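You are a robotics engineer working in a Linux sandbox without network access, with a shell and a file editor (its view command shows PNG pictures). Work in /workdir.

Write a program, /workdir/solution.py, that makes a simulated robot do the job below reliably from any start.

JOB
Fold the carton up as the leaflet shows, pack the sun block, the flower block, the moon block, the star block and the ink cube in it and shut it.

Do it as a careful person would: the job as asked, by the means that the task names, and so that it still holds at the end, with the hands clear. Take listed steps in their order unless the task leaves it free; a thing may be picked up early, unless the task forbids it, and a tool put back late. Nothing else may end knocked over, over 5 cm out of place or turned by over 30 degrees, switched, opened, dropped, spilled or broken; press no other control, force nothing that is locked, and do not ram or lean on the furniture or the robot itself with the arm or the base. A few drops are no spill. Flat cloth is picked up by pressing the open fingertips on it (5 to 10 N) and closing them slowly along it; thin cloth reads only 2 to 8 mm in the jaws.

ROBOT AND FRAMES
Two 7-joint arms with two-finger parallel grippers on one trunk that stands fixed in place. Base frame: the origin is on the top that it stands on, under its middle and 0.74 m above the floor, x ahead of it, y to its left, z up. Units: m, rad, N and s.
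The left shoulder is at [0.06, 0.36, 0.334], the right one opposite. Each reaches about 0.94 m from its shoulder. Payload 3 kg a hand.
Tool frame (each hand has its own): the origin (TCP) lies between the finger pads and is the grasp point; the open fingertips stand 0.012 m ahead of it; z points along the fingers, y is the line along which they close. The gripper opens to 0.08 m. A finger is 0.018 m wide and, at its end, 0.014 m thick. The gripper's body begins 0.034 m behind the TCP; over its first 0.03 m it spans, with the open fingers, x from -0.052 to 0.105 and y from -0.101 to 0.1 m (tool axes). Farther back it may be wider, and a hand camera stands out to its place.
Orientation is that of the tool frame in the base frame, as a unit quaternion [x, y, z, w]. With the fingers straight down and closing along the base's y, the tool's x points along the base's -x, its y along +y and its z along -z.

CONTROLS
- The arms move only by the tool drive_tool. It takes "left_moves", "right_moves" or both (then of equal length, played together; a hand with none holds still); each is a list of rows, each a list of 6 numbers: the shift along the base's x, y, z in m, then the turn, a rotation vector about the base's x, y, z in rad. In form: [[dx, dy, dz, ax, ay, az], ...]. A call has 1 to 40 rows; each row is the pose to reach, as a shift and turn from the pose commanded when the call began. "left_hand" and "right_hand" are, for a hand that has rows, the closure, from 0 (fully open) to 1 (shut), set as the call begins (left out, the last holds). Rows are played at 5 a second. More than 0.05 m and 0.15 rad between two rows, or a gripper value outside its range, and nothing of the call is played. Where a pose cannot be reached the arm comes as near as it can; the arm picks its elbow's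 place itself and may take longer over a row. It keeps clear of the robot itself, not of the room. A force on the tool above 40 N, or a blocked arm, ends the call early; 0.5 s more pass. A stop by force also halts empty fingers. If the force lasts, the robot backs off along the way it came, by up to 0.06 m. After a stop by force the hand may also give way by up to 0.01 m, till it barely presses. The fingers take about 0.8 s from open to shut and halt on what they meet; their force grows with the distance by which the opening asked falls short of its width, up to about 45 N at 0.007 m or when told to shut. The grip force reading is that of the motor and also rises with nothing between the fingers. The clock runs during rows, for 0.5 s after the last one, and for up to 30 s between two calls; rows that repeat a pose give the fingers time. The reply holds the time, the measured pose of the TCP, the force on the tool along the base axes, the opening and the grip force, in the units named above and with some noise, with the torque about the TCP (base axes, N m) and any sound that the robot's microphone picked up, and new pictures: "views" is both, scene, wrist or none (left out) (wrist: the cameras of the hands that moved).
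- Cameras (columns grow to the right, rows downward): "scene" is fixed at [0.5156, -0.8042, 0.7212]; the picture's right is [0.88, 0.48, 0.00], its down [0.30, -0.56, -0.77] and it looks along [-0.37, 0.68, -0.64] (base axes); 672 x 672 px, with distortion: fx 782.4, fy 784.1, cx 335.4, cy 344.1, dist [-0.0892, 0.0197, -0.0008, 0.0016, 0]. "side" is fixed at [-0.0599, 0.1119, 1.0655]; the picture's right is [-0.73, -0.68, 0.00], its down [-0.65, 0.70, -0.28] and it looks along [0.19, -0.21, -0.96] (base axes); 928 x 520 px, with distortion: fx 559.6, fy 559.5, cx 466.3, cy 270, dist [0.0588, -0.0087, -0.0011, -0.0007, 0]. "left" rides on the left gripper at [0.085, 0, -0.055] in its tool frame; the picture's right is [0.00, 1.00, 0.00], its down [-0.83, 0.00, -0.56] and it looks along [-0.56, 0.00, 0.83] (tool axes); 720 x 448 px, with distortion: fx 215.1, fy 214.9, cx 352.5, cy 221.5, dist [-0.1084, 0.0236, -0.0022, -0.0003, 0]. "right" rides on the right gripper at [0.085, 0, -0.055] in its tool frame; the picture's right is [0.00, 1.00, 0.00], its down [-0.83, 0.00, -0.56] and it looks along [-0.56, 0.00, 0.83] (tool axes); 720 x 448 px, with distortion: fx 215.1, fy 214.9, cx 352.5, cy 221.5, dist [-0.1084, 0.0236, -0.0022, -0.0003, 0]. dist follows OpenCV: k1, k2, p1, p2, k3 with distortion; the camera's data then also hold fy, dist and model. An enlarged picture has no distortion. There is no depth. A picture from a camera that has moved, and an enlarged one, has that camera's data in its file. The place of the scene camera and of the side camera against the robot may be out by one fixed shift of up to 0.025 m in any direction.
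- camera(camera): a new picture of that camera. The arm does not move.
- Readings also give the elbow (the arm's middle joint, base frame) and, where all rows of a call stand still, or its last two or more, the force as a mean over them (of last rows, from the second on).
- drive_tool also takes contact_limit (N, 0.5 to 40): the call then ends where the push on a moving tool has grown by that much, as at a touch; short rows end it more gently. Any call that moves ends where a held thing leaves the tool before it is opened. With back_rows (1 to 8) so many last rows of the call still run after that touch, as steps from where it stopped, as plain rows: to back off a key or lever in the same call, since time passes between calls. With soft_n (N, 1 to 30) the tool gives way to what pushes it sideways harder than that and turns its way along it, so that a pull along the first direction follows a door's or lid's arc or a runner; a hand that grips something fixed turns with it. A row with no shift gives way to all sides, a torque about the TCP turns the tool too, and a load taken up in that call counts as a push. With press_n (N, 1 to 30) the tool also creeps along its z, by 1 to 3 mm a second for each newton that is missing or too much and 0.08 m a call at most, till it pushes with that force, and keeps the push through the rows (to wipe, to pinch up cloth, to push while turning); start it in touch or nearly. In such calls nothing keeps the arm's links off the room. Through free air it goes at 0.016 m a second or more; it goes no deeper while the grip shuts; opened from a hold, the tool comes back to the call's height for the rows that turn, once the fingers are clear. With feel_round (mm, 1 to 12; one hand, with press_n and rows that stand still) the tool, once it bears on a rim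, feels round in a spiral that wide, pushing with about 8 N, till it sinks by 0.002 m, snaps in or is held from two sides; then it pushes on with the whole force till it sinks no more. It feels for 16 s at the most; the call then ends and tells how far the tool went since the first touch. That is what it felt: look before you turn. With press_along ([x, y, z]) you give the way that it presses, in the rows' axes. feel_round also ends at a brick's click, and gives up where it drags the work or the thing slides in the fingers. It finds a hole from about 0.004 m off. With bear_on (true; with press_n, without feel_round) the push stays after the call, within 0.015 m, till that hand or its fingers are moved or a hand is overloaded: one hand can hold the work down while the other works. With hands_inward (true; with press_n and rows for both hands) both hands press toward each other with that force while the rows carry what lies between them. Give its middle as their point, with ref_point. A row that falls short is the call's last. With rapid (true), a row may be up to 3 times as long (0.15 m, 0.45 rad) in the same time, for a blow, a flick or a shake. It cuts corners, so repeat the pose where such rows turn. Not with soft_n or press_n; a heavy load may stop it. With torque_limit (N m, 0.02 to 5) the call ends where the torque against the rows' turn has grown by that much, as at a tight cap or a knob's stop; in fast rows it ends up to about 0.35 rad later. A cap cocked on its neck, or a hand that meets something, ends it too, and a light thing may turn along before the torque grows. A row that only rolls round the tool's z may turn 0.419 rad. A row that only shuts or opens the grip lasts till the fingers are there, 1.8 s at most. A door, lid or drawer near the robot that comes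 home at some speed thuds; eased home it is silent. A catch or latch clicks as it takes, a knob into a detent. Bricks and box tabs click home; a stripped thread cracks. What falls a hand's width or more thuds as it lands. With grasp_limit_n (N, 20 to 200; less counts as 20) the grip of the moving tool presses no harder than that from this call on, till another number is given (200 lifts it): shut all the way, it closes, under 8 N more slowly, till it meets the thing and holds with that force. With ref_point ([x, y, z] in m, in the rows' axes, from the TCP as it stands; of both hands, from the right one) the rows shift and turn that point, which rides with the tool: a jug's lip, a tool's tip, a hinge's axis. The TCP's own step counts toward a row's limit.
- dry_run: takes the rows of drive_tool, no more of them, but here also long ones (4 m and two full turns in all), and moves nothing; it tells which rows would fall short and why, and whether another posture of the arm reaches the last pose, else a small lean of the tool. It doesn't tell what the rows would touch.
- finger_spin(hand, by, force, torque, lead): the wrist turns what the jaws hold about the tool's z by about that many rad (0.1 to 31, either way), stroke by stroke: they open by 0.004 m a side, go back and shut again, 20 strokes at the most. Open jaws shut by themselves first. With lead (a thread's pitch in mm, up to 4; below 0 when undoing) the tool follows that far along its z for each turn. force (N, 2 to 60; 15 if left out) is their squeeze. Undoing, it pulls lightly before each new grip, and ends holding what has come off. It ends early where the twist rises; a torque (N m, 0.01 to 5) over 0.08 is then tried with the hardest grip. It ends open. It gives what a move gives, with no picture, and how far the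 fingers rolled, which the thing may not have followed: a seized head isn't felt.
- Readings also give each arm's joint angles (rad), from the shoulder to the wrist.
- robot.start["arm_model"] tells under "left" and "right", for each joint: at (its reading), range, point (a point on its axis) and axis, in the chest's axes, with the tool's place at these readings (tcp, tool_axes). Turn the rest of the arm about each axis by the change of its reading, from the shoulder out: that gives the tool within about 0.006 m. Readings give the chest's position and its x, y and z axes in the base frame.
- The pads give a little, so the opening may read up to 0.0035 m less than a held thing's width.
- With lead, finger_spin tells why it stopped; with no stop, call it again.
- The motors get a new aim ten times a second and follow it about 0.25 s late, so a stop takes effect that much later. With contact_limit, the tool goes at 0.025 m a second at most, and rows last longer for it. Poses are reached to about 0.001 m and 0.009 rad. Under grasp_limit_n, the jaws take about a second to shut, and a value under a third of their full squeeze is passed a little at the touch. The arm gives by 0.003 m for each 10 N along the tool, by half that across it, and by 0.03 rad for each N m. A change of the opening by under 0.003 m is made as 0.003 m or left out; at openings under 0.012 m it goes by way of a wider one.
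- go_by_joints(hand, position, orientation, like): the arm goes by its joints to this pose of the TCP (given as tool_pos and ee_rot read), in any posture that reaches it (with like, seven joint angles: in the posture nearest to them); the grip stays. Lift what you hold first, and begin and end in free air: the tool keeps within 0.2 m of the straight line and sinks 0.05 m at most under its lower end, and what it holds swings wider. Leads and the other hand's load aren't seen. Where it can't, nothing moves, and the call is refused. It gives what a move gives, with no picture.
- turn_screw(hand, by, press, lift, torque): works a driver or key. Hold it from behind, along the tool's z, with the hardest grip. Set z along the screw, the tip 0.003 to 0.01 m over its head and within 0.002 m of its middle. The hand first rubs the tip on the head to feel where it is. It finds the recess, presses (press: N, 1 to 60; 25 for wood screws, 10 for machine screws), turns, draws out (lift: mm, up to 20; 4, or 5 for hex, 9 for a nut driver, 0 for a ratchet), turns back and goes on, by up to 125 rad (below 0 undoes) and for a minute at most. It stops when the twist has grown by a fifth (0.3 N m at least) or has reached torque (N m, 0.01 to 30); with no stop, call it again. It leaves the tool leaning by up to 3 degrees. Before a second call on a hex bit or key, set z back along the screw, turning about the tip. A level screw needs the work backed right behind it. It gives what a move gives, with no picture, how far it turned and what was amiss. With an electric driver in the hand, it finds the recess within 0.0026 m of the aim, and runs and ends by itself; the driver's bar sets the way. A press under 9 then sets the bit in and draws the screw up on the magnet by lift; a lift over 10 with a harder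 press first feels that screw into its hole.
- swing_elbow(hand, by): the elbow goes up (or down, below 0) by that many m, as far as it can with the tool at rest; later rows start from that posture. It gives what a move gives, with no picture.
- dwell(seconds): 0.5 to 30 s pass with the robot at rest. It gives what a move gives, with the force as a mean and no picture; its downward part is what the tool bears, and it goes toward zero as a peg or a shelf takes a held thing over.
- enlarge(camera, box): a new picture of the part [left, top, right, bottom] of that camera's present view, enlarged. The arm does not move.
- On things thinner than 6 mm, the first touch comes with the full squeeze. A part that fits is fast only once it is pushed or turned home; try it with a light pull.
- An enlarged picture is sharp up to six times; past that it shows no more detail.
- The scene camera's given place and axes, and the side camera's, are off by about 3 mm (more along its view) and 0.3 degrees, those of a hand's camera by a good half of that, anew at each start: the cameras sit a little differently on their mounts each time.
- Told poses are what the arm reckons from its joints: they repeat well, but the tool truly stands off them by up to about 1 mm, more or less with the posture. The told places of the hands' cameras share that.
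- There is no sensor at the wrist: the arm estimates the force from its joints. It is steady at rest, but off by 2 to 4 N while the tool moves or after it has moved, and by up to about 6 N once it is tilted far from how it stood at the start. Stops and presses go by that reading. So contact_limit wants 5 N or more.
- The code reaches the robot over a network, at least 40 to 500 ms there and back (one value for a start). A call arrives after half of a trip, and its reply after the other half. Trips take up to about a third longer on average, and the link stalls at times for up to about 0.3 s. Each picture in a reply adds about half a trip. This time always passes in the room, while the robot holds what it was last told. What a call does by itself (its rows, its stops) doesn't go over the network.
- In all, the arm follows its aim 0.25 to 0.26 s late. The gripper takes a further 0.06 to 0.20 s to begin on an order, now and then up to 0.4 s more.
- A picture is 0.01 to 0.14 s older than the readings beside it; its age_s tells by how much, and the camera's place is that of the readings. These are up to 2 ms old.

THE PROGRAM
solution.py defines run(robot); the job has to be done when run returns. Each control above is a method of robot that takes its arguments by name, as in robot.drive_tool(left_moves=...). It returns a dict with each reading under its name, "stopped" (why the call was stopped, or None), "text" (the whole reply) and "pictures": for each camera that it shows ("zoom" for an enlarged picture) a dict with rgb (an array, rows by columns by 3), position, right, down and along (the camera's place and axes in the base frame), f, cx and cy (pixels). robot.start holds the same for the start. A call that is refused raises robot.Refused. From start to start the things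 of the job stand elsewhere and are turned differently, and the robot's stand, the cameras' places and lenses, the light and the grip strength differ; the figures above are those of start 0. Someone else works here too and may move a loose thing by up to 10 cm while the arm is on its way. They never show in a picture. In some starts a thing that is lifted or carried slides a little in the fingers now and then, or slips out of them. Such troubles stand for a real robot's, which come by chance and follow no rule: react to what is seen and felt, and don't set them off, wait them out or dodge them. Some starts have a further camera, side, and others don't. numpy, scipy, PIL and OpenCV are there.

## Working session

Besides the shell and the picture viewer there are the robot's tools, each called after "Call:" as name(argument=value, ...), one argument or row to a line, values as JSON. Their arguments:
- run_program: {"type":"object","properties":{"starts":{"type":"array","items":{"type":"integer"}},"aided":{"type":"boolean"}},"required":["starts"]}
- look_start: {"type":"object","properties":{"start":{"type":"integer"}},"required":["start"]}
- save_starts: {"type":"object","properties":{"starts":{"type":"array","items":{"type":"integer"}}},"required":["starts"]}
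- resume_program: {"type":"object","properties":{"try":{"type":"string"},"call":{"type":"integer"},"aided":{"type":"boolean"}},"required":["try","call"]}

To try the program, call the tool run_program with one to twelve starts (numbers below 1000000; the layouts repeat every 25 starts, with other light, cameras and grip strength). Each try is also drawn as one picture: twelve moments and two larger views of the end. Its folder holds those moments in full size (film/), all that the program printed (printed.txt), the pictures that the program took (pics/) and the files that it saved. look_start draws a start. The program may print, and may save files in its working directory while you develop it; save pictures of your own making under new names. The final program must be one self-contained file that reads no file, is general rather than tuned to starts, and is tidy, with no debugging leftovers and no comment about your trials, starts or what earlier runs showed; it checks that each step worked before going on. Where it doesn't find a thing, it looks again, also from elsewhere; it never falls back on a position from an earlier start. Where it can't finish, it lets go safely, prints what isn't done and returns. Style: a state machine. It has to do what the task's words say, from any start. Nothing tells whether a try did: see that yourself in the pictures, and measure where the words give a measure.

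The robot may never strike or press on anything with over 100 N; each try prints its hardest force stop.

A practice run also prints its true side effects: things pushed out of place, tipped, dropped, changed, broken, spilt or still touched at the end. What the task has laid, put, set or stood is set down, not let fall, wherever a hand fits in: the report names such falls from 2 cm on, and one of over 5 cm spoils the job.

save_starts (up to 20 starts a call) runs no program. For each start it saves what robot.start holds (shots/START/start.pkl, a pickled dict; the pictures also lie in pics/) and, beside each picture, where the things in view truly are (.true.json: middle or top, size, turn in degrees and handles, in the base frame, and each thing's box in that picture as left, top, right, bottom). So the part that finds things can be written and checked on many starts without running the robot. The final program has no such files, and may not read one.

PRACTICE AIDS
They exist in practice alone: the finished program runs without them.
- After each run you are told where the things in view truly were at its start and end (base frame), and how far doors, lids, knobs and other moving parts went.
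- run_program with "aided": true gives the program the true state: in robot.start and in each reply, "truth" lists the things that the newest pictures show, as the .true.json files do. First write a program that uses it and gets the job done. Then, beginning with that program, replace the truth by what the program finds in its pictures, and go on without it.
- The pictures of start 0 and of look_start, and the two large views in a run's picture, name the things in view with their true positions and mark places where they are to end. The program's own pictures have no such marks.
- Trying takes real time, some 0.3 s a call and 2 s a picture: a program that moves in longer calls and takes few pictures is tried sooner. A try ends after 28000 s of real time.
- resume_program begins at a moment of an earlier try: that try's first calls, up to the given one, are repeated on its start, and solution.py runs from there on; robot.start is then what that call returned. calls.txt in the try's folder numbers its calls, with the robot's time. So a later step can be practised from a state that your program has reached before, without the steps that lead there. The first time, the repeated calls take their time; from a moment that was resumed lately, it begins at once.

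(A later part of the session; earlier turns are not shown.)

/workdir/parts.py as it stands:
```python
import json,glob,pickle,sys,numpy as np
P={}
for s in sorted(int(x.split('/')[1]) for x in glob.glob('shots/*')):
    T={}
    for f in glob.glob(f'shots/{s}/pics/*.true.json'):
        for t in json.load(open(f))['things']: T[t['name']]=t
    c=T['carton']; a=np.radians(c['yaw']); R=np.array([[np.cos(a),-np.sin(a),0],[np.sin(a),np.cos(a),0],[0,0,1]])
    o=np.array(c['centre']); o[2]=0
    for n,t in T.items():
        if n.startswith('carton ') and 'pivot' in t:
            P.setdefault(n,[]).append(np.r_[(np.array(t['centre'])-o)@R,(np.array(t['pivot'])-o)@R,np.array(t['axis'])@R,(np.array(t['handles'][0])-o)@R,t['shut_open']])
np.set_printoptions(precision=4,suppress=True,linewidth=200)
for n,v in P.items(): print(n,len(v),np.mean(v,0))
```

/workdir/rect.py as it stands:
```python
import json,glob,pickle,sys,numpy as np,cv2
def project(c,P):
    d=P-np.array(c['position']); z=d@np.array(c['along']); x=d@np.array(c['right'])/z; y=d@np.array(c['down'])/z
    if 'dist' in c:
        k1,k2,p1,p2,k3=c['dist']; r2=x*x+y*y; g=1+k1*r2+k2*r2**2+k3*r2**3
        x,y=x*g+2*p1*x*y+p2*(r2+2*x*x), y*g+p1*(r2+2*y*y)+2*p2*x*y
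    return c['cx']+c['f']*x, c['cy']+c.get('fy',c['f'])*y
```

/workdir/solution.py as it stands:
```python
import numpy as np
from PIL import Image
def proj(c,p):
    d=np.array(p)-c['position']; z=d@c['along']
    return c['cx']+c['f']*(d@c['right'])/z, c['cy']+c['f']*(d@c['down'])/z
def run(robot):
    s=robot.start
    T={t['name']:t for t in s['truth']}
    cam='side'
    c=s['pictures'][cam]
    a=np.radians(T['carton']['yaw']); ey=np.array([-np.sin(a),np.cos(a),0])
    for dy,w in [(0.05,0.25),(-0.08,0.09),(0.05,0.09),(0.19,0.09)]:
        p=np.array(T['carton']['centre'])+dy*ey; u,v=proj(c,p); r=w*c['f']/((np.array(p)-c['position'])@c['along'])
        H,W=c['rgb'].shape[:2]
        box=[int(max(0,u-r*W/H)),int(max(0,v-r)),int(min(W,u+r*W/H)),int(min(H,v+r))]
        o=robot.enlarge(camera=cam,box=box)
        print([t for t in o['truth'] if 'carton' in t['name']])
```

Call:
run_program(
  starts=[5],
  aided=true,
)

```text
start 5: the program ran to its end; ended at 1 s after 4 calls; force stops 0; side effects: none; picture: runs/005_start5/film.png
truly, at the start (base frame, m): carton middle [0.183, -0.108, 0.002], turned -146.0 degrees; sun block middle [0.022, 0.133, 0.014], turned -85.0 degrees; carton inside top [0.184, -0.109, 0.003], turned -146.0 degrees; flower block middle [0.082, 0.138, 0.014], turned -85.0 degrees; moon block middle [0.204, 0.15, 0.014], turned -85.0 degrees; star block middle [0.265, 0.156, 0.014], turned -85.0 degrees; ink cube middle [0.143, 0.144, 0.014], turned -85.0 degrees; box folding leaflet middle [0.51, -0.051, 0.133], turned -89.0 degrees; yellow t-shirt middle [0.481, 0.349, 0.036], its own corners (two of the hem, then the upper outer ends) [[0.402, 0.345, 0.005], [0.474, 0.353, 0.005], [0.53, 0.251, 0.005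], [0.426, 0.426, 0.005]], the middle of its top edge [0.565, 0.326, 0.009], 20% lying open; blue basket middle [0.478, 0.34, 0.04], turned -90.0 degrees; carton left back ear middle [0.324, -0.128, 0.002], turned to 0.0 degrees (shut 90.0, open 0.0); carton left lid wing middle [0.369, -0.212, 0.002], turned to 0.0 degrees (shut 90.0, open 0.0); carton left side middle [0.271, -0.048, 0.002], turned to -0.0 degrees (shut 90.0, open 0.0)
truly, at the end (base frame, m): carton middle [0.183, -0.108, 0.002], turned -146.0 degrees; sun block middle [0.022, 0.133, 0.014], turned -85.0 degrees; carton inside top [0.184, -0.109, 0.003], turned -146.0 degrees; flower block middle [0.082, 0.138, 0.014], turned -85.0 degrees; moon block middle [0.204, 0.15, 0.014], turned -85.0 degrees; star block middle [0.265, 0.156, 0.014], turned -85.0 degrees; ink cube middle [0.143, 0.144, 0.014], turned -85.0 degrees; box folding leaflet middle [0.51, -0.051, 0.133], turned -89.0 degrees; yellow t-shirt middle [0.481, 0.349, 0.036], its own corners (two of the hem, then the upper outer ends) [[0.402, 0.345, 0.005], [0.474, 0.353, 0.005], [0.53, 0.251, 0.005], [0.426, 0.426, 0.005]], the middle of its top edge [0.565, 0.326, 0.009], 20% lying open; blue basket middle [0.478, 0.34, 0.04], turned -90.0 degrees; carton left back ear middle [0.324, -0.128, 0.002], turned to 0.0 degrees (shut 90.0, open 0.0); carton left lid wing middle [0.369, -0.212, 0.002], turned to 0.0 degrees (shut 90.0, open 0.0); carton left side middle [0.271, -0.048, 0.002], turned to -0.0 degrees (shut 90.0, open 0.0)
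truly, parts that move: carton left back ear turns from 90 (shut) to 0 (open) degrees: 0 at the start, 0 to 0 on the way, 0 at the end; carton left lid wing turns from 90 (shut) to 0 (open) degrees: 0 at the start, 0 to 0 on the way, 0 at the end; carton left side turns from 90 (shut) to 0 (open) degrees: -0 at the start, -0 to -0 on the way, -0 at the end
, 'yaw': -146.0, 'tilt': 0, 'foot_top_z': [0.0, 0.003]}, {'name': 'carton inside', 'top': [0.184, -0.109, 0.003], 'size': [0.136, 0.106], 'yaw': -146.0}, {'name': 'carton left back ear', 'centre': [0.324, -0.128, 0.002], 'handles': [[0.328, -0.15, 0.002]], 'moves': 'turns', 'axis': [-0.83, -0.56, 0.0], 'pivot': [0.309, -0.104, 0.002], 'now': 0.0, 'shut_open': [90.0, 0.0]}, {'name': 'carton left lid wing', 'centre': [0.369, -0.212, 0.002], 'handles': [[0.387, -0.213, 0.002]], 'moves': 'turns', 'axis': [0.56, -0.83, 0.0], 'pivot': [0.352, -0.22, 0.002], 'now': 0.0, 'shut_open': [90.0, 0.0]}, {'name': 'carton left side', 'centre': [0.271, -0.048, 0.002], 'moves': 'turns', 'axis': [0.56, -0.83, 0.0], 'pivot': [0.25, -0.062, 0.002], 'now': -0.0, 'shut_open': [90.0, 0.0]}]
[{'name': 'carton', 'centre': [0.183, -0.108, 0.002], 'size': [0.163, 0.143, 0.003], 'yaw': -146.0, 'tilt': 0, 'foot_top_z': [0.0, 0.003]}, {'name': 'carton inside', 'top': [0.184, -0.109, 0.003], 'size': [0.136, 0.106], 'yaw': -146.0}, {'name': 'carton left back ear', 'centre': [0.324, -0.128, 0.002], 'handles': [[0.328, -0.15, 0.002]], 'moves': 'turns', 'axis': [-0.83, -0.56, 0.0], 'pivot': [0.309, -0.104, 0.002], 'now': 0.0, 'shut_open': [90.0, 0.0]}, {'name': 'carton left lid wing', 'centre': [0.369, -0.212, 0.002], 'handles': [[0.387, -0.213, 0.002]], 'moves': 'turns', 'axis': [0.56, -0.83, 0.0], 'pivot': [0.352, -0.22, 0.002], 'now': 0.0, 'shut_open':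 [90.0, 0.0]}, {'name': 'carton left side', 'centre': [0.271, -0.048, 0.002], 'moves': 'turns', 'axis': [0.56, -0.83, 0.0], 'pivot': [0.25, -0.062, 0.002], 'now': -0.0, 'shut_open': [90.0, 0.0]}]
[{'name': 'carton', 'centre': [0.183, -0.108, 0.002], 'size': [0.163, 0.143, 0.003], 'yaw': -146.0, 'tilt': 0, 'foot_top_z': [0.0, 0.003]}, {'name': 'carton inside', 'top': [0.184, -0.109, 0.003], 'size': [0.136, 0.106], 'yaw': -146.0}, {'name': 'carton left back ear', 'centre': [0.324, -0.128, 0.002], 'handles': [[0.328, -0.15, 0.002]], 'moves': 'turns', 'axis': [-0.83, -0.56, 0.0], 'pivot': [0.309, -0.104, 0.002], 'now': 0.0, 'shut_open': [90.0, 0.0]}, {'name': 'carton left lid wing', 'centre': [0.369, -0.212, 0.002], 'handles': [[0.387, -0.213, 0.002]], 'moves': 'turns', 'axis': [0.56, -0.83, 0.0], 'pivot': [0.352, -0.22, 0.002], 'now': 0.0, 'shut_open': [90.0, 0.0]}, {'name': 'carton left side', 'centre': [0.271, -0.048, 0.002], 'moves': 'turns', 'axis': [0.56, -0.83, 0.0], 'pivot': [0.25, -0.062, 0.002], 'now': -0.0, 'shut_open': [90.0, 0.0]}]
```

```bash
cd /workdir; sed -i "s/t\['handles'\]\[0\]/t.get('handles',[t['centre']])[0]/" parts.py; python3 parts.py
cat > r1.py <<'E'
from rect import *
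d='runs/005_start5/pics/'
o=np.array([0.183,-0.108,0.003]); a=np.radians(-146)
ex=np.array([np.cos(a),np.sin(a),0]); ey=np.array([-np.sin(a),np.cos(a),0])
S=3500
v,u=np.meshgrid(np.arange(-0.19,0.30,1/S),np.arange(-0.15,0.15,1/S))
P=o+u[...,None]*ex+v[...,None]*ey
out=None
for k in [1,2,3,4]:
    c=json.load(open(d+f'00{k}_zoom.json')); im=cv2.imread(d+f'00{k}_zoom.png')
    x,y=project(c,P)
    r=cv2.remap(im,x.astype('f4'),y.astype('f4'),cv2.INTER_CUBIC)
    m=(x>2)&(y>2)&(x<im.shape[1]-3)&(y<im.shape[0]-3)
    if out is None: out=r
    else: out[m]=r[m]
out=np.clip((out.astype(float)-30)*1.8,0,255).astype('u1')
for t in np.arange(-0.18,0.30,0.02):
    x=int((t+0.19)*S); cv2.line(out,(x,0),(x,15),(0,255,255),1); cv2.putText(out,f'{t*1000:.0f}',(x-15,30),0,0.45,(0,255,255))
for t in np.arange(-0.14,0.15,0.02):
    y=int((t+0.15)*S); cv2.line(out,(0,y),(15,y),(0,255,255),1); cv2.putText(out,f'{t*1000:.0f}',(17,y+4),0,0.45,(0,255,255))
cv2.imwrite('v/rect.png',out)
E
python3 r1.py
```

```text
carton left front ear 14 [-0.106  -0.0975  0.002  -0.1068 -0.0682  0.002  -1.0014 -0.001   0.     -0.0961 -0.1203  0.002  90.      0.    ]
carton left side 12 [-0.1061 -0.0001  0.002  -0.0818 -0.      0.002  -0.0006  1.0011  0.     -0.1061 -0.0001  0.002  90.      0.    ]
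carton left back ear 10 [-0.106   0.0958  0.002  -0.1066  0.0679  0.002   1.0015  0.0024  0.     -0.0964  0.1166  0.002  90.      0.    ]
carton left lid wing 2 [-0.0962  0.1898  0.002  -0.078   0.187   0.002  -0.0054  1.0018  0.     -0.1111  0.2011  0.002  90.      0.    ]
carton lid flap 1 [-0.0016  0.2738  0.002  -0.0021  0.2537  0.002   1.0023  0.0107  0.     -0.0018  0.2864  0.002  90.      0.    ]
carton lid 1 [-0.0011  0.1875  0.002  -0.0006  0.1204  0.002   1.0023  0.0107  0.     -0.0011  0.1875  0.002  90.      0.    ]
carton front wall 1 [ 0.0001 -0.0968  0.002  -0.0002 -0.0724  0.002  -0.9996 -0.002   0.      0.0001 -0.0968  0.002  90.      0.    ]
carton wall top 2 [ 0.0002 -0.1246  0.002   0.0002 -0.1209  0.002  -0.9971 -0.0023  0.      0.0002 -0.1246  0.002  90.      0.    ]
carton inner wall 2 [ 0.0004 -0.1518  0.002   0.0004 -0.1277  0.002  -0.9971 -0.0023  0.      0.0005 -0.1682  0.002  90.      0.    ]
carton right front ear 1 [ 0.1066 -0.0969  0.002   0.107  -0.068   0.002  -0.9946 -0.0027  0.      0.1025 -0.1196  0.002  90.      0.    ]
carton right side 1 [ 0.1067  0.0004  0.002   0.082   0.0008  0.002   0.0027 -0.9946  0.      0.1067  0.0004  0.002  90.      0.    ]
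```

View /workdir/v/rect.png

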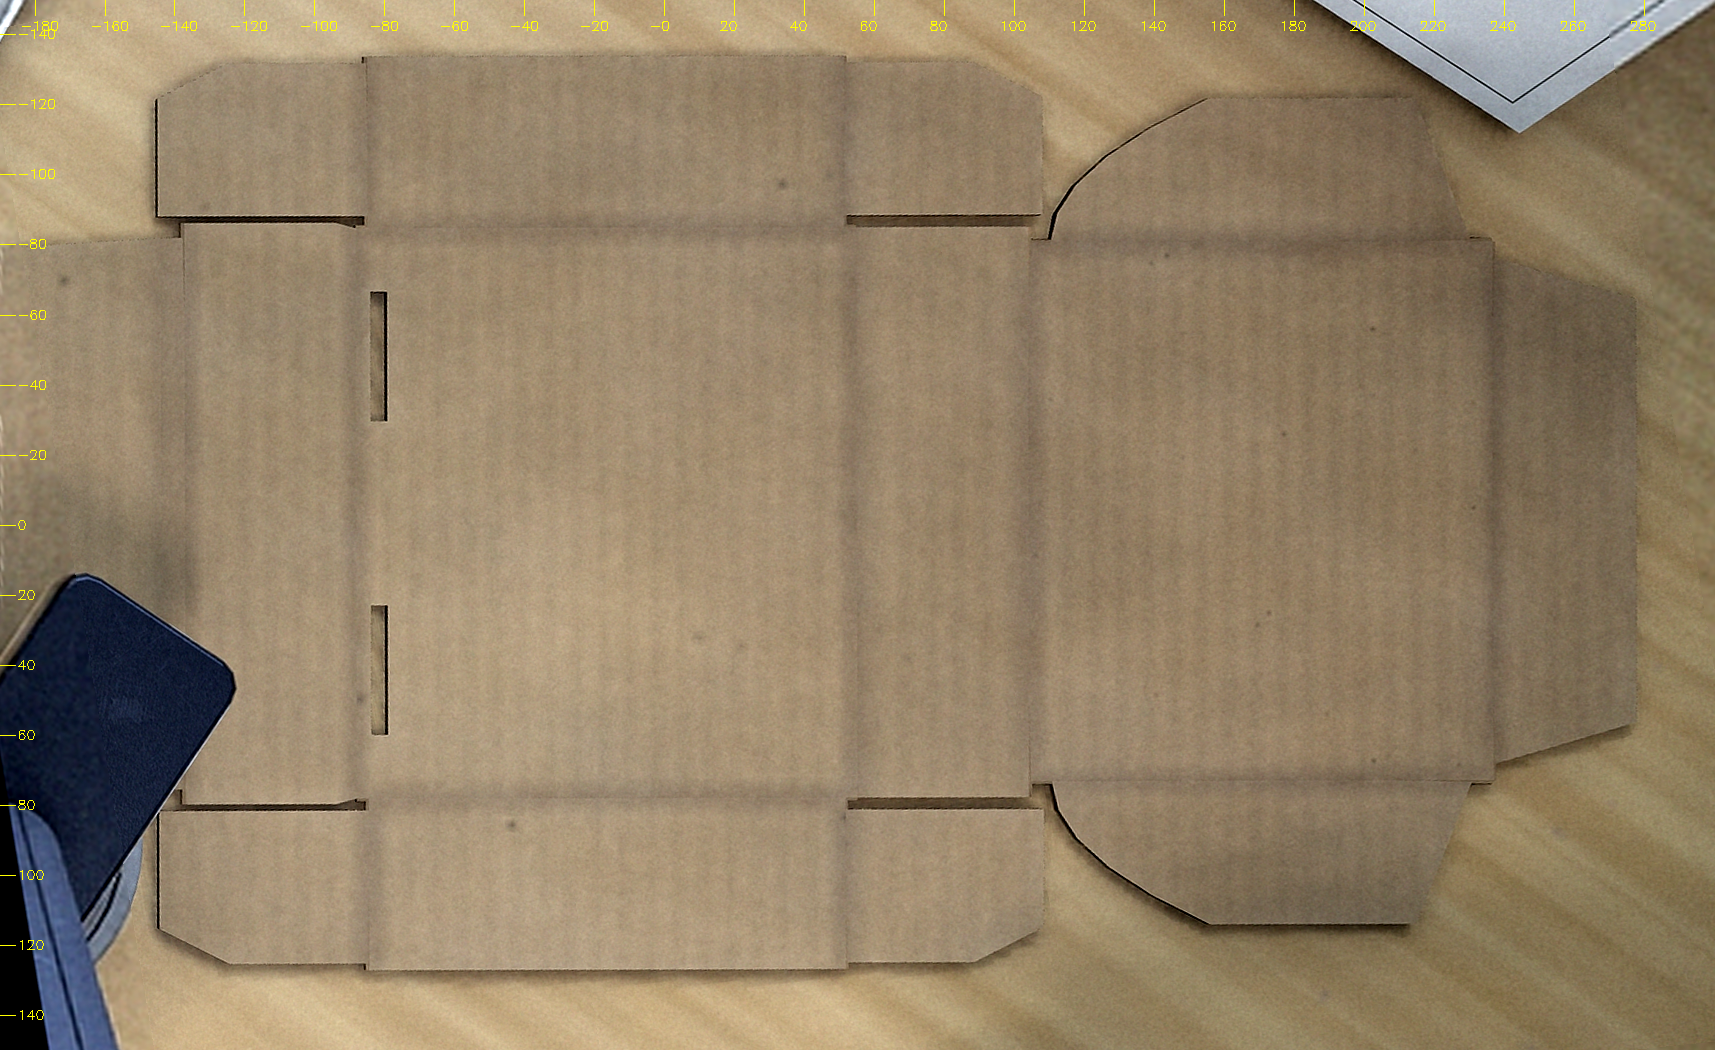

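```bash
mkdir -p /workdir/dev; cd /workdir/dev; cat > lib0.py <<'E'
import numpy as np, cv2, pickle, time
from scipy.spatial.transform import Rotation as Rot
np.set_printoptions(precision=4,suppress=True,linewidth=200)
def unit(v):
    v=np.asarray(v,float); return v/np.linalg.norm(v)
def rot(axis,deg): return Rot.from_rotvec(unit(axis)*np.radians(deg)).as_matrix()
def frame(z,x):
    z=unit(z); x=unit(np.asarray(x,float)-z*(z@x)); return np.c_[x,np.cross(z,x),z]
UP=np.array([0,0,1.])
def down(az,lean=0,lean_az=None):
    "fingers down, camera toward azimuth az; the body leans by lean deg toward azimuth lean_az"
    a=np.radians(az); R=frame([0,0,-1],[np.cos(a),np.sin(a),0])
    if lean:
        b=np.radians(az if lean_az is None else lean_az)
        R=rot([-np.sin(b),np.cos(b),0],lean)@R
    return R
def project(c,P):
    d=np.asarray(P)-np.array(c['position']); z=d@np.array(c['along']); x=d@np.array(c['right'])/z; y=d@np.array(c['down'])/z
    if 'dist' in c:
        k1,k2,p1,p2,k3=c['dist']; r2=x*x+y*y; g=1+k1*r2+k2*r2**2+k3*r2**3
        x,y=x*g+2*p1*x*y+p2*(r2+2*x*x), y*g+p1*(r2+2*y*y)+2*p2*x*y
    return c['cx']+c['f']*x, c['cy']+c.get('fy',c['f'])*y
class Bot:
    def __init__(s,robot):
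        s.r=robot; s.last=robot.start; s.cmd={}; s.T={}; s.pics=dict(robot.start.get('pictures',{})); s.note(robot.start); s.n=0
        for h in ('left','right'): s.sync(h)
    def note(s,o):
        if 'left_tool_pos' in o: s.last=o
        for t in o.get('truth',[]) or []: s.T[t['name']]=t
        s.pics.update(o.get('pictures',{}) or {})
    def pose(s,h): return np.array(s.last[h+'_tool_pos']),Rot.from_quat(s.last[h+'_ee_rot']).as_matrix()
    def force(s,h): return np.array(s.last[h+'_wrist_force'])
    def sync(s,h): s.cmd[h]=s.pose(h)
    def show(s,tag=''):
        o=s.last
        print(f"[{tag}] t={o['t']}", 'STOP '+str(o['stopped']) if o['stopped'] else '')
        for h in ('left','right'):
            p,R=s.pose(h); cp,cR=s.cmd[h]
            print(f"   {h[0]} p={p} err={(p-cp)*1000} {np.degrees(Rot.from_matrix(R@cR.T).magnitude()):.1f}deg F={o[h+'_wrist_force']} op={o[h+'_opening']} g={o[h+'_grasp_force']} q={np.round(o[h+'_joint angles'],2)}")
        ex=[l for l in o['text'].split('\n') if not l.startswith(('t:','left_','right_','chest','pictures'))]
        if ex: print('   ',ex)
    def go(s,left=None,right=None,step=0.03,turn=0.13,hold=0,grip=None,tag='',**kw):
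        ways={h:(w if isinstance(w,list) else [w]) for h,w in (('left',left),('right',right)) if w is not None}
        m=max(len(w) for w in ways.values())
        for h in ways: ways[h]=[s.cmd[h]]+ways[h]+[ways[h][-1]]*(m-len(ways[h]))
        path={h:[] for h in ways}
        for i in range(m):
            n=1
            for h,w in ways.items():
                n=max(n,np.linalg.norm(w[i+1][0]-w[i][0])/step,Rot.from_matrix(w[i+1][1]@w[i][1].T).magnitude()/turn)
            n=int(np.ceil(n-1e-6))
            for h,w in ways.items():
                rv=Rot.from_matrix(w[i+1][1]@w[i][1].T).as_rotvec()
                for k in range(1,n+1):
                    path[h].append((w[i][0]+(w[i+1][0]-w[i][0])*k/n,Rot.from_rotvec(rv*k/n).as_matrix()@w[i][1]))
        for h in path: path[h]+=[path[h][-1]]*hold
        N=len(next(iter(path.values())))
        for a in range(0,N,40):
            args=dict(kw)
            if a+40<N: args.pop('views',None)
            for h in path:
                p0,R0=s.cmd[h]
                args[h+'_moves']=[[*map(float,p-p0),*map(float,Rot.from_matrix(R@R0.T).as_rotvec())] for p,R in path[h][a:a+40]]
                if grip and h in grip: args[h+'_hand']=float(grip[h])
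            o=s.r.drive_tool(**args); s.note(o); s.n+=1
            for h in path: s.cmd[h]=path[h][a:a+40][-1]
            if o['stopped'] or 'press_n' in kw or 'soft_n' in kw:
                if o['stopped']: s.show(tag)
                for h in path: s.sync(h)
                if o['stopped']: return o
        s.show(tag)
        return o
    def by(s,h,d,**kw):
        p,R=s.cmd[h]; return s.go(**{h:(p+np.array(d,float),R)},**kw)
    def joints(s,h,p,R,like=None):
        kw={} if like is None else {'like':[float(x) for x in like]}
        o=s.r.go_by_joints(hand=h,position=[float(x) for x in p],orientation=[float(x) for x in Rot.from_matrix(R).as_quat()],**kw); s.note(o); s.cmd[h]=(np.array(p,float),R); s.show('joints')
    def cam(s,c):
        o=s.r.camera(camera=c); s.note(o); return o['pictures'][c]
    def zoom(s,cam,p,w):
        c=s.pics[cam]; u,v=project(c,p); r=w*c['f']/((np.array(p)-c['position'])@c['along'])
        H,W=c['rgb'].shape[:2]
        box=[int(max(0,u-r*W/H)),int(max(0,v-r)),int(min(W,u+r*W/H)),int(min(H,v+r))]
        o=s.r.enlarge(camera=cam,box=box); s.note(o); s.fresh=[t['name'] for t in o.get('truth',[])]; return o['pictures']['zoom']
    def carton(s):
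        c=s.T['carton']; print('   carton',c['centre'],c['yaw'],c['tilt'],{n[7:]:t['now'] for n,t in s.T.items() if n.startswith('carton ') and 'now' in t})
        o=np.array(c['centre']); o[2]=0; return o,rot(UP,c['yaw'])
E
cat > e1.py <<'E'
def run(robot):
    b=Bot(robot)
    o,C=b.carton()
    L=b.cmd['left']; R=b.cmd['right']
    b.go(left=(np.r_[L[0][:2],0.40],L[1]),right=(np.r_[R[0][:2],0.40],R[1]),grip={'left':1,'right':1})
    b.go(right=(np.array([0.40,-0.40,0.40]),down(180)),left=(np.array([0.25,0.1,0.36]),down(135)),step=0.045)
    b.go(left=(o+[0,0.03,0.20],down(90)),views='both')
    b.go(left=(o+[0,0.03,0.03],down(90)),views='wrist')
    b.by('left',[0,0,-0.03],step=0.002,contact_limit=5,tag='touch')
    b.by('left',[0,0,0],hold=2,tag='rest')
    b.by('left',[0.04,0.03,0],step=0.005,views='both',tag='drag');b.carton()
    b.zoom('scene',b.cmd['left'][0]+[0,0,0.04],0.12)
    p,R=b.cmd['left']
    b.go(left=(p,rot(UP,20)@R),turn=0.05,views='both',tag='twist');b.carton()
    b.by('left',[0,0,0.05],views='both');b.carton()
    b.zoom('scene',b.cmd['left'][0],0.06)
E
cat lib0.py e1.py > ../solution.py
```

```text
(no output)
```

Call:
run_program(
  starts=[0],
  aided=true,
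)

```text
start 0: the program ran to its end; ended at 19 s after 11 calls; force stops 0; side effects: none; picture: runs/006_start0/film.png
truly, at the start (base frame, m): carton middle [0.136, -0.174, 0.002], turned 165.0 degrees; sun block middle [0.053, 0.096, 0.014], turned -85.0 degrees; carton inside top [0.136, -0.175, 0.003], turned 165.0 degrees; flower block middle [0.114, 0.101, 0.014], turned -85.0 degrees; moon block middle [0.236, 0.111, 0.014], turned -85.0 degrees; star block middle [0.296, 0.116, 0.014], turned -85.0 degrees; ink cube middle [0.175, 0.106, 0.014], turned -85.0 degrees; yellow t-shirt middle [0.481, 0.299, 0.036], its own corners (two of the hem, then the upper outer ends) [[0.402, 0.295, 0.005], [0.474, 0.303, 0.005], [0.53, 0.201, 0.005], [0.426, 0.376, 0.005]], the middle of its top edge [0.565, 0.276, 0.009], 20% lying open; blue basket middle [0.478, 0.29, 0.04], turned -90.0 degrees; box folding leaflet middle [0.461, -0.238, 0.133], turned -96.0 degrees
truly, at the end (base frame, m): carton middle [0.137, -0.173, 0.002], turned 165.0 degrees; sun block middle [0.053, 0.096, 0.014], turned -85.0 degrees; carton inside top [0.137, -0.175, 0.003], turned 165.0 degrees; flower block middle [0.114, 0.101, 0.014], turned -85.0 degrees; moon block middle [0.236, 0.111, 0.014], turned -85.0 degrees; star block middle [0.296, 0.116, 0.014], turned -85.0 degrees; ink cube middle [0.175, 0.106, 0.014], turned -85.0 degrees; carton front wall middle [0.163, -0.08, 0.002], turned to 0.0 degrees (shut 90.0, open 0.0); carton wall top middle [0.17, -0.053, 0.002], turned to -0.0 degrees (shut 90.0, open 0.0); carton inner wall middle [0.177, -0.027, 0.002], turned to -0.0 degrees (shut 90.0, open 0.0); carton left front ear middle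 [0.265, -0.107, 0.002], turned to 0.0 degrees (shut 90.0, open 0.0); carton left side middle [0.24, -0.201, 0.002], turned to 0.0 degrees (shut 90.0, open 0.0); carton right front ear middle [0.061, -0.051, 0.002], turned to 0.0 degrees (shut 90.0, open 0.0); carton right side middle [0.035, -0.145, 0.002], turned to 0.0 degrees (shut 90.0, open 0.0); carton back wall middle [0.112, -0.266, 0.002], turned to -0.0 degrees (shut 90.0, open 0.0); carton left back ear middle [0.214, -0.293, 0.002], turned to 0.0 degrees (shut 90.0, open 0.0)
truly, parts that move: carton inner wall turns from 90 (shut) to 0 (open) degrees: 0 at the start, 0 to 0 on the way, -0 at the end; carton wall top turns from 90 (shut) to 0 (open) degrees: -0 at the start, -0 to -0 on the way, -0 at the end; carton front wall turns from 90 (shut) to 0 (open) degrees: -0 at the start, -0 to -0 on the way, 0 at the end; carton left front ear turns from 90 (shut) to 0 (open) degrees: -0 at the start, -0 to -0 on the way, 0 at the end; carton right front ear turns from 90 (shut) to 0 (open) degrees: -0 at the start, -0 to -0 on the way, 0 at the end; carton right side turns from 90 (shut) to 0 (open) degrees: -0 at the start, -0 to -0 on the way, 0 at the end; carton left side turns from 90 (shut) to 0 (open) degrees: -0 at the start, -0 to -0 on the way, 0 at the end; carton back wall turns from 90 (shut) to 0 (open) degrees: -0 at the start, -0 to -0 on the way, -0 at the end
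.3, 0.3] op=0.0 g=32.3 q=[ 0.06 -0.7  -0.14  2.53 -0.1   1.3  -0.02]
    ["left joints allow a turn about the tool's z of: [4.189, -2.793]", "stopped in row 10 (left hand): the force on the tool changed by as much as was asked; the commanded pose now lies on the row's line, as far along as the tool got"]
[rest] t=12.8 
   l p=[ 0.1359 -0.1443  0.0154] err=[0. 0. 0.] 0.2deg F=[0.4, -1.4, -0.2] op=0.0 g=34.4 q=[ 0.94  0.59  0.4   2.28 -0.64  0.38  0.31]
   r p=[ 0.4008 -0.3995  0.4   ] err=[0.8 0.5 0. ] 0.1deg F=[0.2, -0.2, 0.3] op=0.0 g=32.1 q=[ 0.06 -0.7  -0.14  2.53 -0.1   1.3  -0.02]
    ["left joints allow a turn about the tool's z of: [4.189, -2.793]"]
[drag] t=15.3 
   l p=[ 0.1762 -0.1139  0.0155] err=[0.3 0.4 0.1] 0.2deg F=[-1.2, -3.2, -0.2] op=0.0 g=35.0 q=[ 0.85  0.55  0.38  2.35 -0.65  0.33  0.23]
   r p=[ 0.4008 -0.3995  0.4   ] err=[0.8 0.5 0. ] 0.2deg F=[-0.1, -0.2, 0.2] op=0.0 g=32.4 q=[ 0.06 -0.7  -0.14  2.53 -0.1   1.3  -0.02]
    ["left joints allow a turn about the tool's z of: [4.189, -2.967]"]
   carton [0.137, -0.173, 0.002] 165.0 0 {'inner wall': -0.0, 'wall top': -0.0, 'front wall': 0.0, 'left front ear': 0.0, 'right front ear': 0.0, 'right side': 0.0, 'left side': 0.0, 'back wall': 0.0, 'right back ear': 0.0, 'left back ear': 0.0}
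[twist] t=17.4 
   l p=[ 0.1765 -0.1142  0.0154] err=[0.6 0.1 0. ] 0.1deg F=[-0.6, -2.7, -1.4] op=0.0 g=35.0 q=[ 0.92  0.53  0.32  2.36 -0.56  0.31  0.52]
   r p=[ 0.4008 -0.3995  0.3999] err=[ 0.8  0.5 -0.1] 0.1deg F=[0.1, -0.2, 0.6] op=0.0 g=31.8 q=[ 0.06 -0.7  -0.14  2.53 -0.1   1.3  -0.02]
    ["left joints allow a turn about the tool's z of: [4.538, -2.618]"]
   carton [0.137, -0.173, 0.002] 165.0 0 {'inner wall': -0.0, 'wall top': -0.0, 'front wall': 0.0, 'left front ear': 0.0, 'right front ear': 0.0, 'right side': 0.0, 'left side': 0.0, 'back wall': -0.0, 'right back ear': 0.0, 'left back ear': 0.0}
[] t=18.4 
   l p=[ 0.1762 -0.1136  0.0651] err=[ 0.3  0.7 -0.3] 0.3deg F=[0.1, -2.6, -1.8] op=0.0 g=34.7 q=[ 0.82  0.4   0.45  2.41 -0.44  0.4   0.42]
   r p=[ 0.4008 -0.3995  0.3999] err=[ 0.8  0.5 -0.1] 0.2deg F=[0.1, -0.2, 0.1] op=0.0 g=32.8 q=[ 0.06 -0.7  -0.14  2.53 -0.1   1.3  -0.02]
    ["left joints allow a turn about the tool's z of: [4.538, -2.618]"]
   carton [0.137, -0.173, 0.002] 165.0 0 {'inner wall': -0.0, 'wall top': -0.0, 'front wall': 0.0, 'left front ear': 0.0, 'right front ear': 0.0, 'right side': 0.0, 'left side': 0.0, 'back wall': -0.0, 'right back ear': 0.0, 'left back ear': 0.0}
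```

```bash
cd /workdir; head -24 runs/006_start0/printed.txt | cut -c1-250; ls runs/006_start0/pics/*.png; cat > mont.py <<'E'
import sys,cv2,numpy as np,glob,os
def mont(files,out='v/m.png',cols=3,w=660):
    ims=[]
    for f in files:
        im=cv2.imread(f); im=cv2.resize(im,(w,int(im.shape[0]*w/im.shape[1])),interpolation=cv2.INTER_AREA)
        im=(255*(im/255.)**0.75).astype('u1')
        cv2.putText(im,os.path.basename(f)[:-4],(5,20),0,0.6,(0,255,255),2); ims.append(im)
    rows=[]
    for i in range(0,len(ims),cols):
        r=ims[i:i+cols]; H=max(x.shape[0] for x in r); R=np.zeros((H,w*cols,3),'u1')
        for j,x in enumerate(r): R[:x.shape[0],j*w:(j+1)*w]=x
        rows.append(R)
    cv2.imwrite(out,np.vstack(rows))
if __name__=='__main__':
    run=sys.argv[1]
    d=sorted(glob.glob('runs/*'),key=os.path.getmtime)[-1] if run=='last' else glob.glob(f'runs/{run}*')[0]
    cols=int(sys.argv[2]); w=int(sys.argv[3]); fs=[]
    for p in sys.argv[4:]: fs+=sorted(glob.glob(f'{d}/pics/*{p}*.png')+glob.glob(f'{d}/*{p}*.png'))
    print(d,len(fs)); mont(fs,cols=cols,w=w)
E
python3 mont.py last 3 640 _left zoom
```

```text
   carton [0.136, -0.174, 0.002] 165.0 0 {}
[] t=1.4 
   l p=[0.5622 0.3468 0.4001] err=[-0.3  0.3  0.1] 0.2deg F=[-0.8, -3.1, -1.8] op=0.0 g=34.6 q=[ 0.03 -0.18 -0.    2.1  -0.    1.22  0.03]
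   r p=[ 0.6275 -0.1493  0.3996] err=[-0.4  0.1 -0.4] 0.2deg F=[0.4, -0.6, 0.4] op=0.0 g=32.1 q=[ 0.26  0.14  0.1   1.72 -0.01  1.28  0.36]
    ["left joints allow a turn about the tool's z of: [3.665, -2.094]", "right joints allow a turn about the tool's z of: [1.745, -4.014]"]
[] t=4.5 
   l p=[0.2497 0.1007 0.36  ] err=[-0.3  0.7  0. ] 0.1deg F=[1.5, -0.4, 0.2] op=0.0 g=35.0 q=[ 0.53 -0.8   0.35  2.66  0.26  1.26 -0.09]
   r p=[ 0.4009 -0.3994  0.3999] err=[ 0.9  0.6 -0.1] 0.1deg F=[-0.2, -0.8, 0.3] op=0.0 g=32.0 q=[ 0.06 -0.7  -0.14  2.53 -0.1   1.3  -0.02]
    ["left joints allow a turn about the tool's z of: [4.712, -2.793]", "right joints allow a turn about the tool's z of: [3.316, -4.538]"]
[] t=7.2 
   l p=[ 0.1351 -0.1441  0.2002] err=[-0.9 -0.1  0.2] 0.2deg F=[0.5, -0.8, -1.1] op=0.0 g=35.4 q=[ 0.67  0.11  0.75  2.35 -0.12  0.72 -0.06]
   r p=[ 0.4008 -0.3995  0.4   ] err=[0.8 0.5 0. ] 0.2deg F=[0.1, -0.3, 0.3] op=0.0 g=31.8 q=[ 0.06 -0.7  -0.14  2.53 -0.1   1.3  -0.02]
    ["left joints allow a turn about the tool's z of: [4.189, -2.094]"]
[] t=9.1 
   l p=[ 0.1358 -0.1439  0.0301] err=[-0.2  0.1  0.1] 0.2deg F=[1.5, 0.1, -0.1] op=0.0 g=34.7 q=[ 0.91  0.55  0.43  2.3  -0.61  0.4   0.29]
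   r p=[ 0.4008 -0.3995  0.3999] err=[ 0.8  0.5 -0.1] 0.1deg F=[0.1, -0.2, 0.4] op=0.0 g=32.2 q=[ 0.06 -0.7  -0.14  2.53 -0.1   1.3  -0.02]
    ["left joints allow a turn about the tool's z of: [4.189, -2.793]"]
[touch] t=11.6 STOP stopped in row 10 (left hand): the force on the tool changed by as much as was asked; the commanded pose now lies on the row's line, as far along as the tool got
   l p=[ 0.1359 -0.1443  0.0154] err=[-0.1 -0.3 15.4] 0.2deg F=[0.4, -1.6, 0.1] op=0.0 g=34.3 q=[ 0.94  0.59  0.4   2.28 -0.64  0.38  0.31]
   r p=[ 0.4008 -0.3995  0.4   ] err=[0.8 0.5 0. ] 0.1deg F=[0.3, -0.3, 0.3] op=0.0 g=32.3 q=[ 0.06 -0.7  -0.14  2.53 -0.1   1.3  -0.02]
    ["left joints allow a turn about the tool's z of: [4.189, -2.793]", "stopped in row 10 (left hand): the force on the tool changed by as much as was asked; the commanded pose now lies on the row's line, as far along as the tool got"]
[rest] t=12.8 
   l p=[ 0.1359 -0.1443  0.0154] err=[0. 0. 0.] 0.2deg F=[0.4, -1.4, -0.2] op=0.0 g=34.4 q=[ 0.94  0.59  0.4   2.28 -0.64  0.38  0.31]
   r p=[ 0.4008 -0.3995  0.4   ] err=[0.8 0.5 0. ] 0.1deg F=[0.2, -0.2, 0.3] op=0.0 g=32.1 q=[ 0.06 -0.7  -0.14  2.53 -0.1   1.3  -0.02]
runs/006_start0/pics/000_left.png
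runs/006_start0/pics/000_right.png
runs/006_start0/pics/000_scene.png
runs/006_start0/pics/000_side.png
runs/006_start0/pics/003_left.png
runs/006_start0/pics/003_scene.png
runs/006_start0/pics/004_left.png
runs/006_start0/pics/008_left.png
runs/006_start0/pics/008_scene.png
runs/006_start0/pics/009_zoom.png
runs/006_start0/pics/010_left.png
runs/006_start0/pics/010_scene.png
runs/006_start0/pics/011_left.png
runs/006_start0/pics/011_scene.png
runs/006_start0/pics/012_zoom.png
runs/006_start0 8
```

View /workdir/v/m.png

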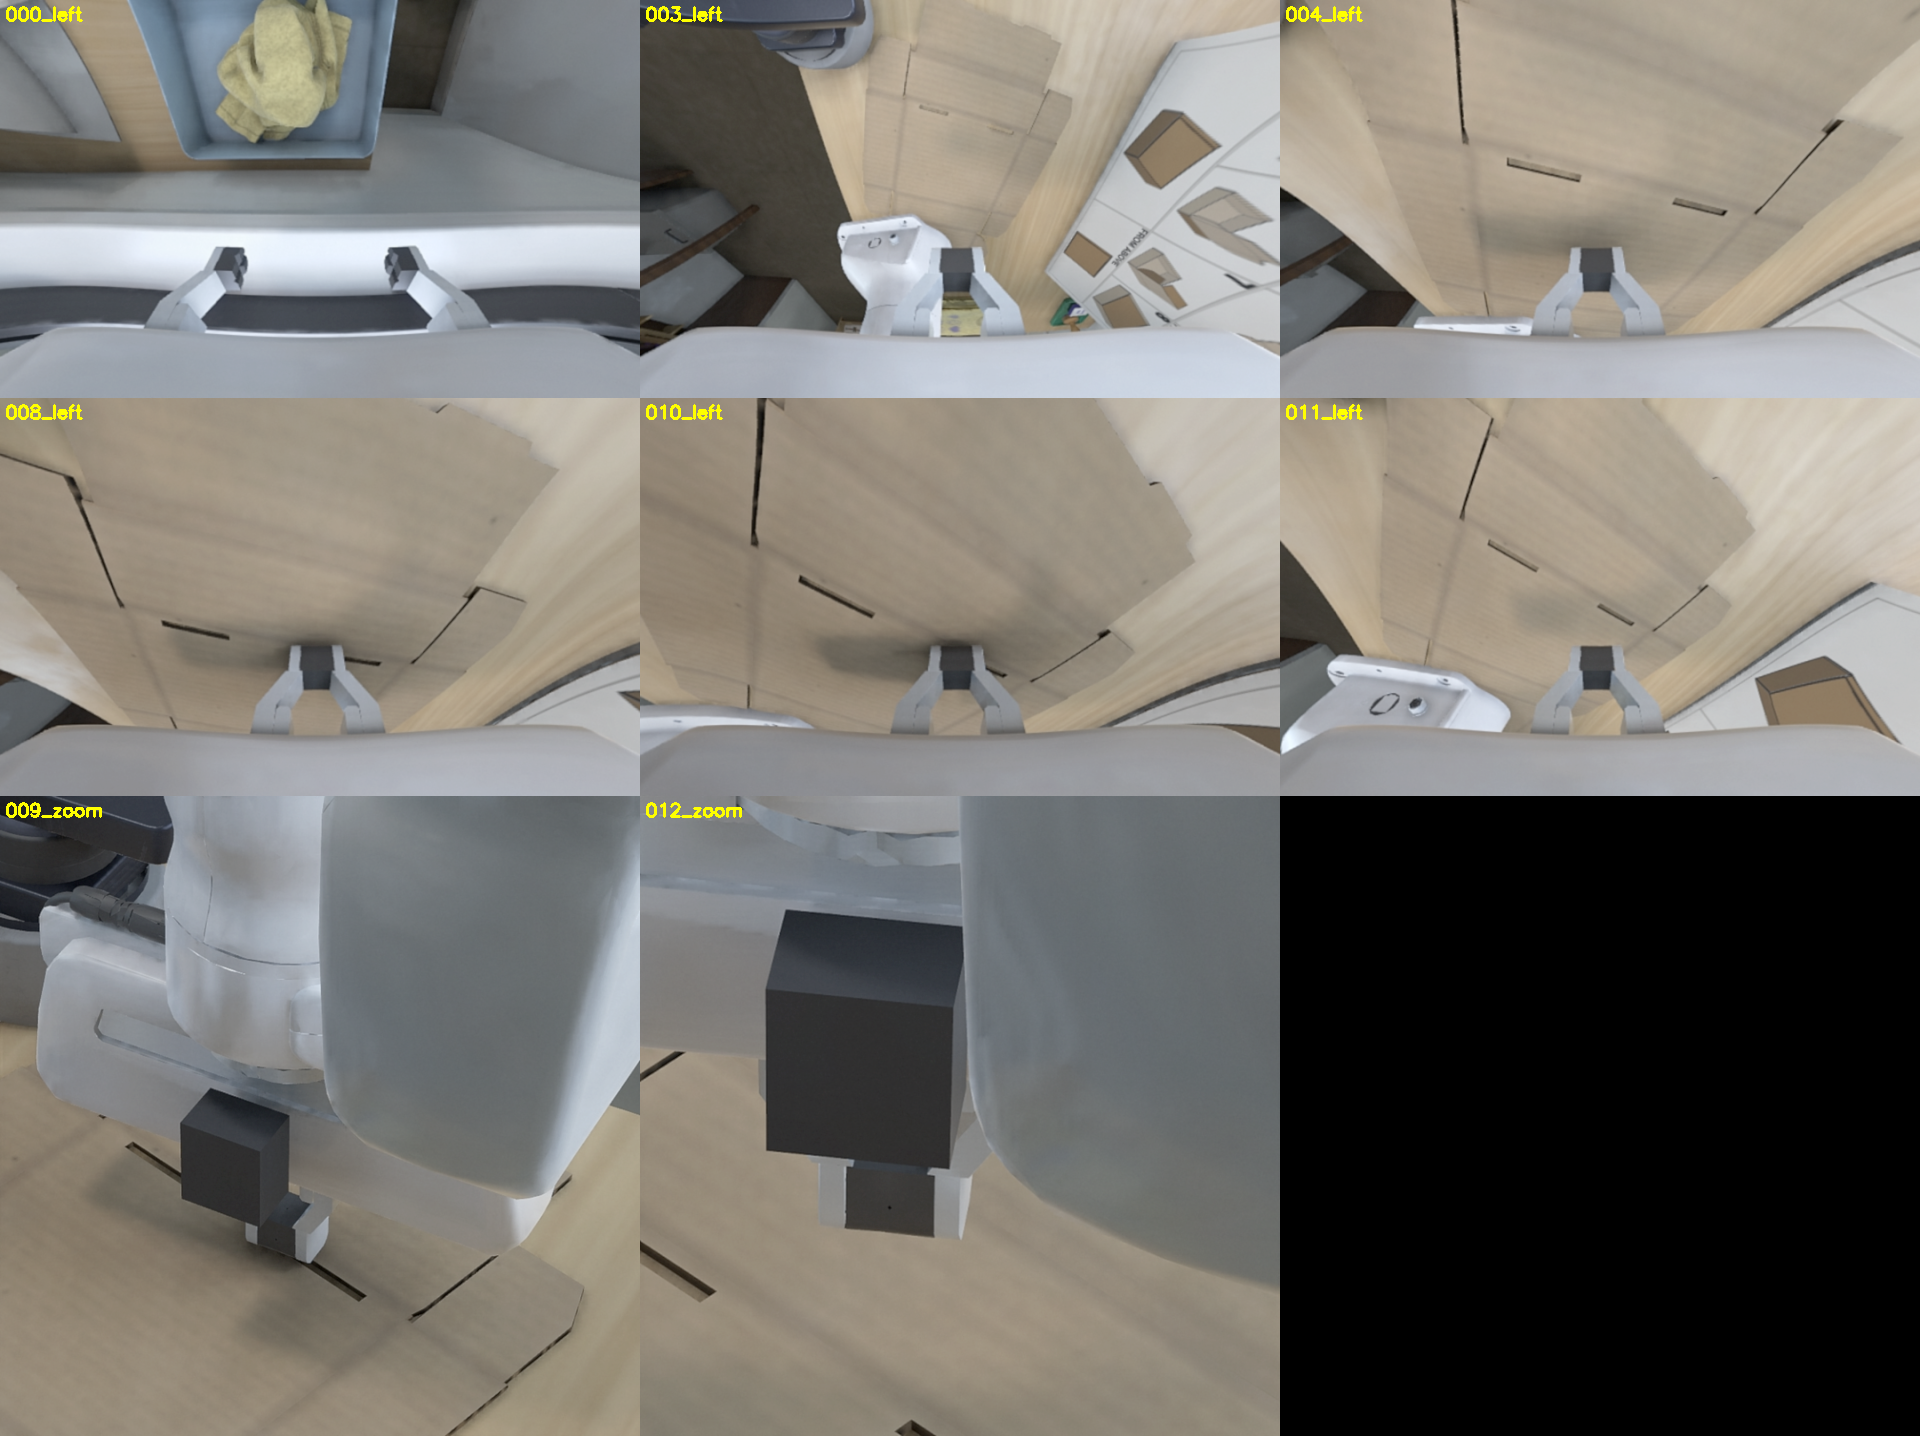

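```bash
cd /workdir/dev; python3 - <<'E'
s=open('lib0.py').read()
s=s.replace("def unit(v):","_log=open('log.txt','w')\ndef print(*a):\n    _log.write(' '.join(map(str,a))+'\\n'); _log.flush()\ndef unit(v):",1)
s=s.replace("""        for h in ('left','right'):
            p,R=s.pose(h); cp,cR=s.cmd[h]""","""        for h in hs:
            p,R=s.pose(h); cp,cR=s.cmd[h]""").replace("def show(s,tag=''):","def show(s,tag='',hs=('left','right')):")
s=s.replace("if not l.startswith(('t:','left_','right_','chest','pictures'))]","if not l.startswith(('t:','left_','right_','chest','pictures','stopped','left joints allow','right joints allow'))]")
s=s.replace("""print(f"[{tag}] t={o['t']}", 'STOP '+str(o['stopped']) if o['stopped'] else '')""","""print(f"[{tag}] #{getattr(s.r,'_n',0)} t={o['t']}", 'STOP '+str(o['stopped'])[:110] if o['stopped'] else '')""")
s=s.replace("""print(f"   {h[0]} p={p} err={(p-cp)*1000}""","""print(f"   {h[0]} p={p} err={np.round((p-cp)*1000,1)}""")
s=s.replace("if o['stopped']: s.show(tag)","if o['stopped']: s.show(tag,list(path))").replace("        s.show(tag)\n","        s.show(tag,list(path))\n")
open('lib0.py','w').write(s)
E
cat > e1.py <<'E'
def run(robot):
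    b=Bot(robot)
    o,C=b.carton()
    L=b.cmd['left']; R=b.cmd['right']
    b.go(left=(np.r_[L[0][:2],0.40],L[1]),right=(np.r_[R[0][:2],0.40],R[1]),grip={'left':1,'right':1})
    b.go(right=(np.array([0.40,-0.40,0.40]),down(180)),left=(np.array([0.25,0.1,0.36]),down(135)),step=0.045)
    b.go(left=(o+[0,0.0,0.20],down(90)))
    b.go(left=(o+[0,0.0,0.02],down(90)))
    b.go(left=(o+[0,0.0,0.013],down(90)),hold=2,tag='press')
    b.by('left',[0.04,0.03,0],step=0.005,views='wrist',tag='drag');b.carton()
    p,R=b.cmd['left']
    b.go(left=(p,rot(UP,20)@R),turn=0.05,views='wrist',tag='twist');b.carton()
    b.by('left',[0.0,0.04,0],step=0.005,views='both',tag='drag');b.carton()
    b.by('left',[0,0,0.05],views='both');b.carton()
E
cat lib0.py e1.py > ../solution.py
```

```text
(no output)
```

Call:
run_program(
  starts=[0],
  aided=true,
)

```text
start 0: the program ran to its end; ended at 18 s after 9 calls; force stops 0; side effects: none; picture: runs/007_start0/film.png
truly, at the start (base frame, m): carton middle [0.136, -0.174, 0.002], turned 165.0 degrees; sun block middle [0.053, 0.096, 0.014], turned -85.0 degrees; carton inside top [0.136, -0.175, 0.003], turned 165.0 degrees; flower block middle [0.114, 0.101, 0.014], turned -85.0 degrees; moon block middle [0.236, 0.111, 0.014], turned -85.0 degrees; star block middle [0.296, 0.116, 0.014], turned -85.0 degrees; ink cube middle [0.175, 0.106, 0.014], turned -85.0 degrees; yellow t-shirt middle [0.481, 0.299, 0.036], its own corners (two of the hem, then the upper outer ends) [[0.402, 0.295, 0.005], [0.474, 0.303, 0.005], [0.53, 0.201, 0.005], [0.426, 0.376, 0.005]], the middle of its top edge [0.565, 0.276, 0.009], 20% lying open; blue basket middle [0.478, 0.29, 0.04], turned -90.0 degrees; box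 folding leaflet middle [0.461, -0.238, 0.133], turned -96.0 degrees
truly, at the end (base frame, m): carton middle [0.167, -0.135, 0.002], turned 164.0 degrees; sun block middle [0.053, 0.096, 0.014], turned -85.0 degrees; carton inside top [0.166, -0.137, 0.003], turned 164.0 degrees; flower block middle [0.114, 0.101, 0.014], turned -85.0 degrees; moon block middle [0.236, 0.111, 0.014], turned -85.0 degrees; star block middle [0.296, 0.116, 0.014], turned -85.0 degrees; ink cube middle [0.175, 0.106, 0.014], turned -85.0 degrees; carton front wall middle [0.193, -0.043, 0.002], turned to 0.0 degrees (shut 90.0, open 0.0); carton wall top middle [0.201, -0.016, 0.002], turned to -0.0 degrees (shut 90.0, open 0.0); carton left side middle [0.269, -0.165, 0.002], turned to 0.1 degrees (shut 90.0, open 0.0); carton right side middle [0.065, -0.106, 0.002], turned to 0.1 degrees (shut 90.0, open 0.0); carton inner wall middle [0.209, 0.01, 0.002], turned to -0.0 degrees (shut 90.0, open 0.0); carton left front ear middle [0.296, -0.071, 0.002], turned to 0.0 degrees (shut 90.0, open 0.0); carton right front ear middle [0.092, -0.012, 0.002], turned to 0.0 degrees (shut 90.0, open 0.0); carton back wall middle [0.14, -0.228, 0.002], turned to -0.0 degrees (shut 90.0, open 0.0); carton left back ear middle [0.242, -0.257, 0.002], turned to 0.1 degrees (shut 90.0, open 0.0)
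truly, parts that move: carton inner wall turns from 90 (shut) to 0 (open) degrees: 0 at the start, 0 to 0 on the way, -0 at the end; carton wall top turns from 90 (shut) to 0 (open) degrees: -0 at the start, -0 to -0 on the way, -0 at the end; carton front wall turns from 90 (shut) to 0 (open) degrees: -0 at the start, -0 to -0 on the way, 0 at the end; carton left front ear turns from 90 (shut) to 0 (open) degrees: -0 at the start, -0 to -0 on the way, 0 at the end; carton right front ear turns from 90 (shut) to 0 (open) degrees: -0 at the start, -0 to -0 on the way, 0 at the end; carton back wall turns from 90 (shut) to 0 (open) degrees: -0 at the start, -0 to -0 on the way, -0 at the end; carton right side turns from 90 (shut) to 0 (open) degrees: -0 at the start, -0 to 0.1 on the way, 0.1 at the end; carton left side turns from 90 (shut) to 0 (open) degrees: -0 at the start, -0 to 0.1 on the way, 0.1 at the end
```

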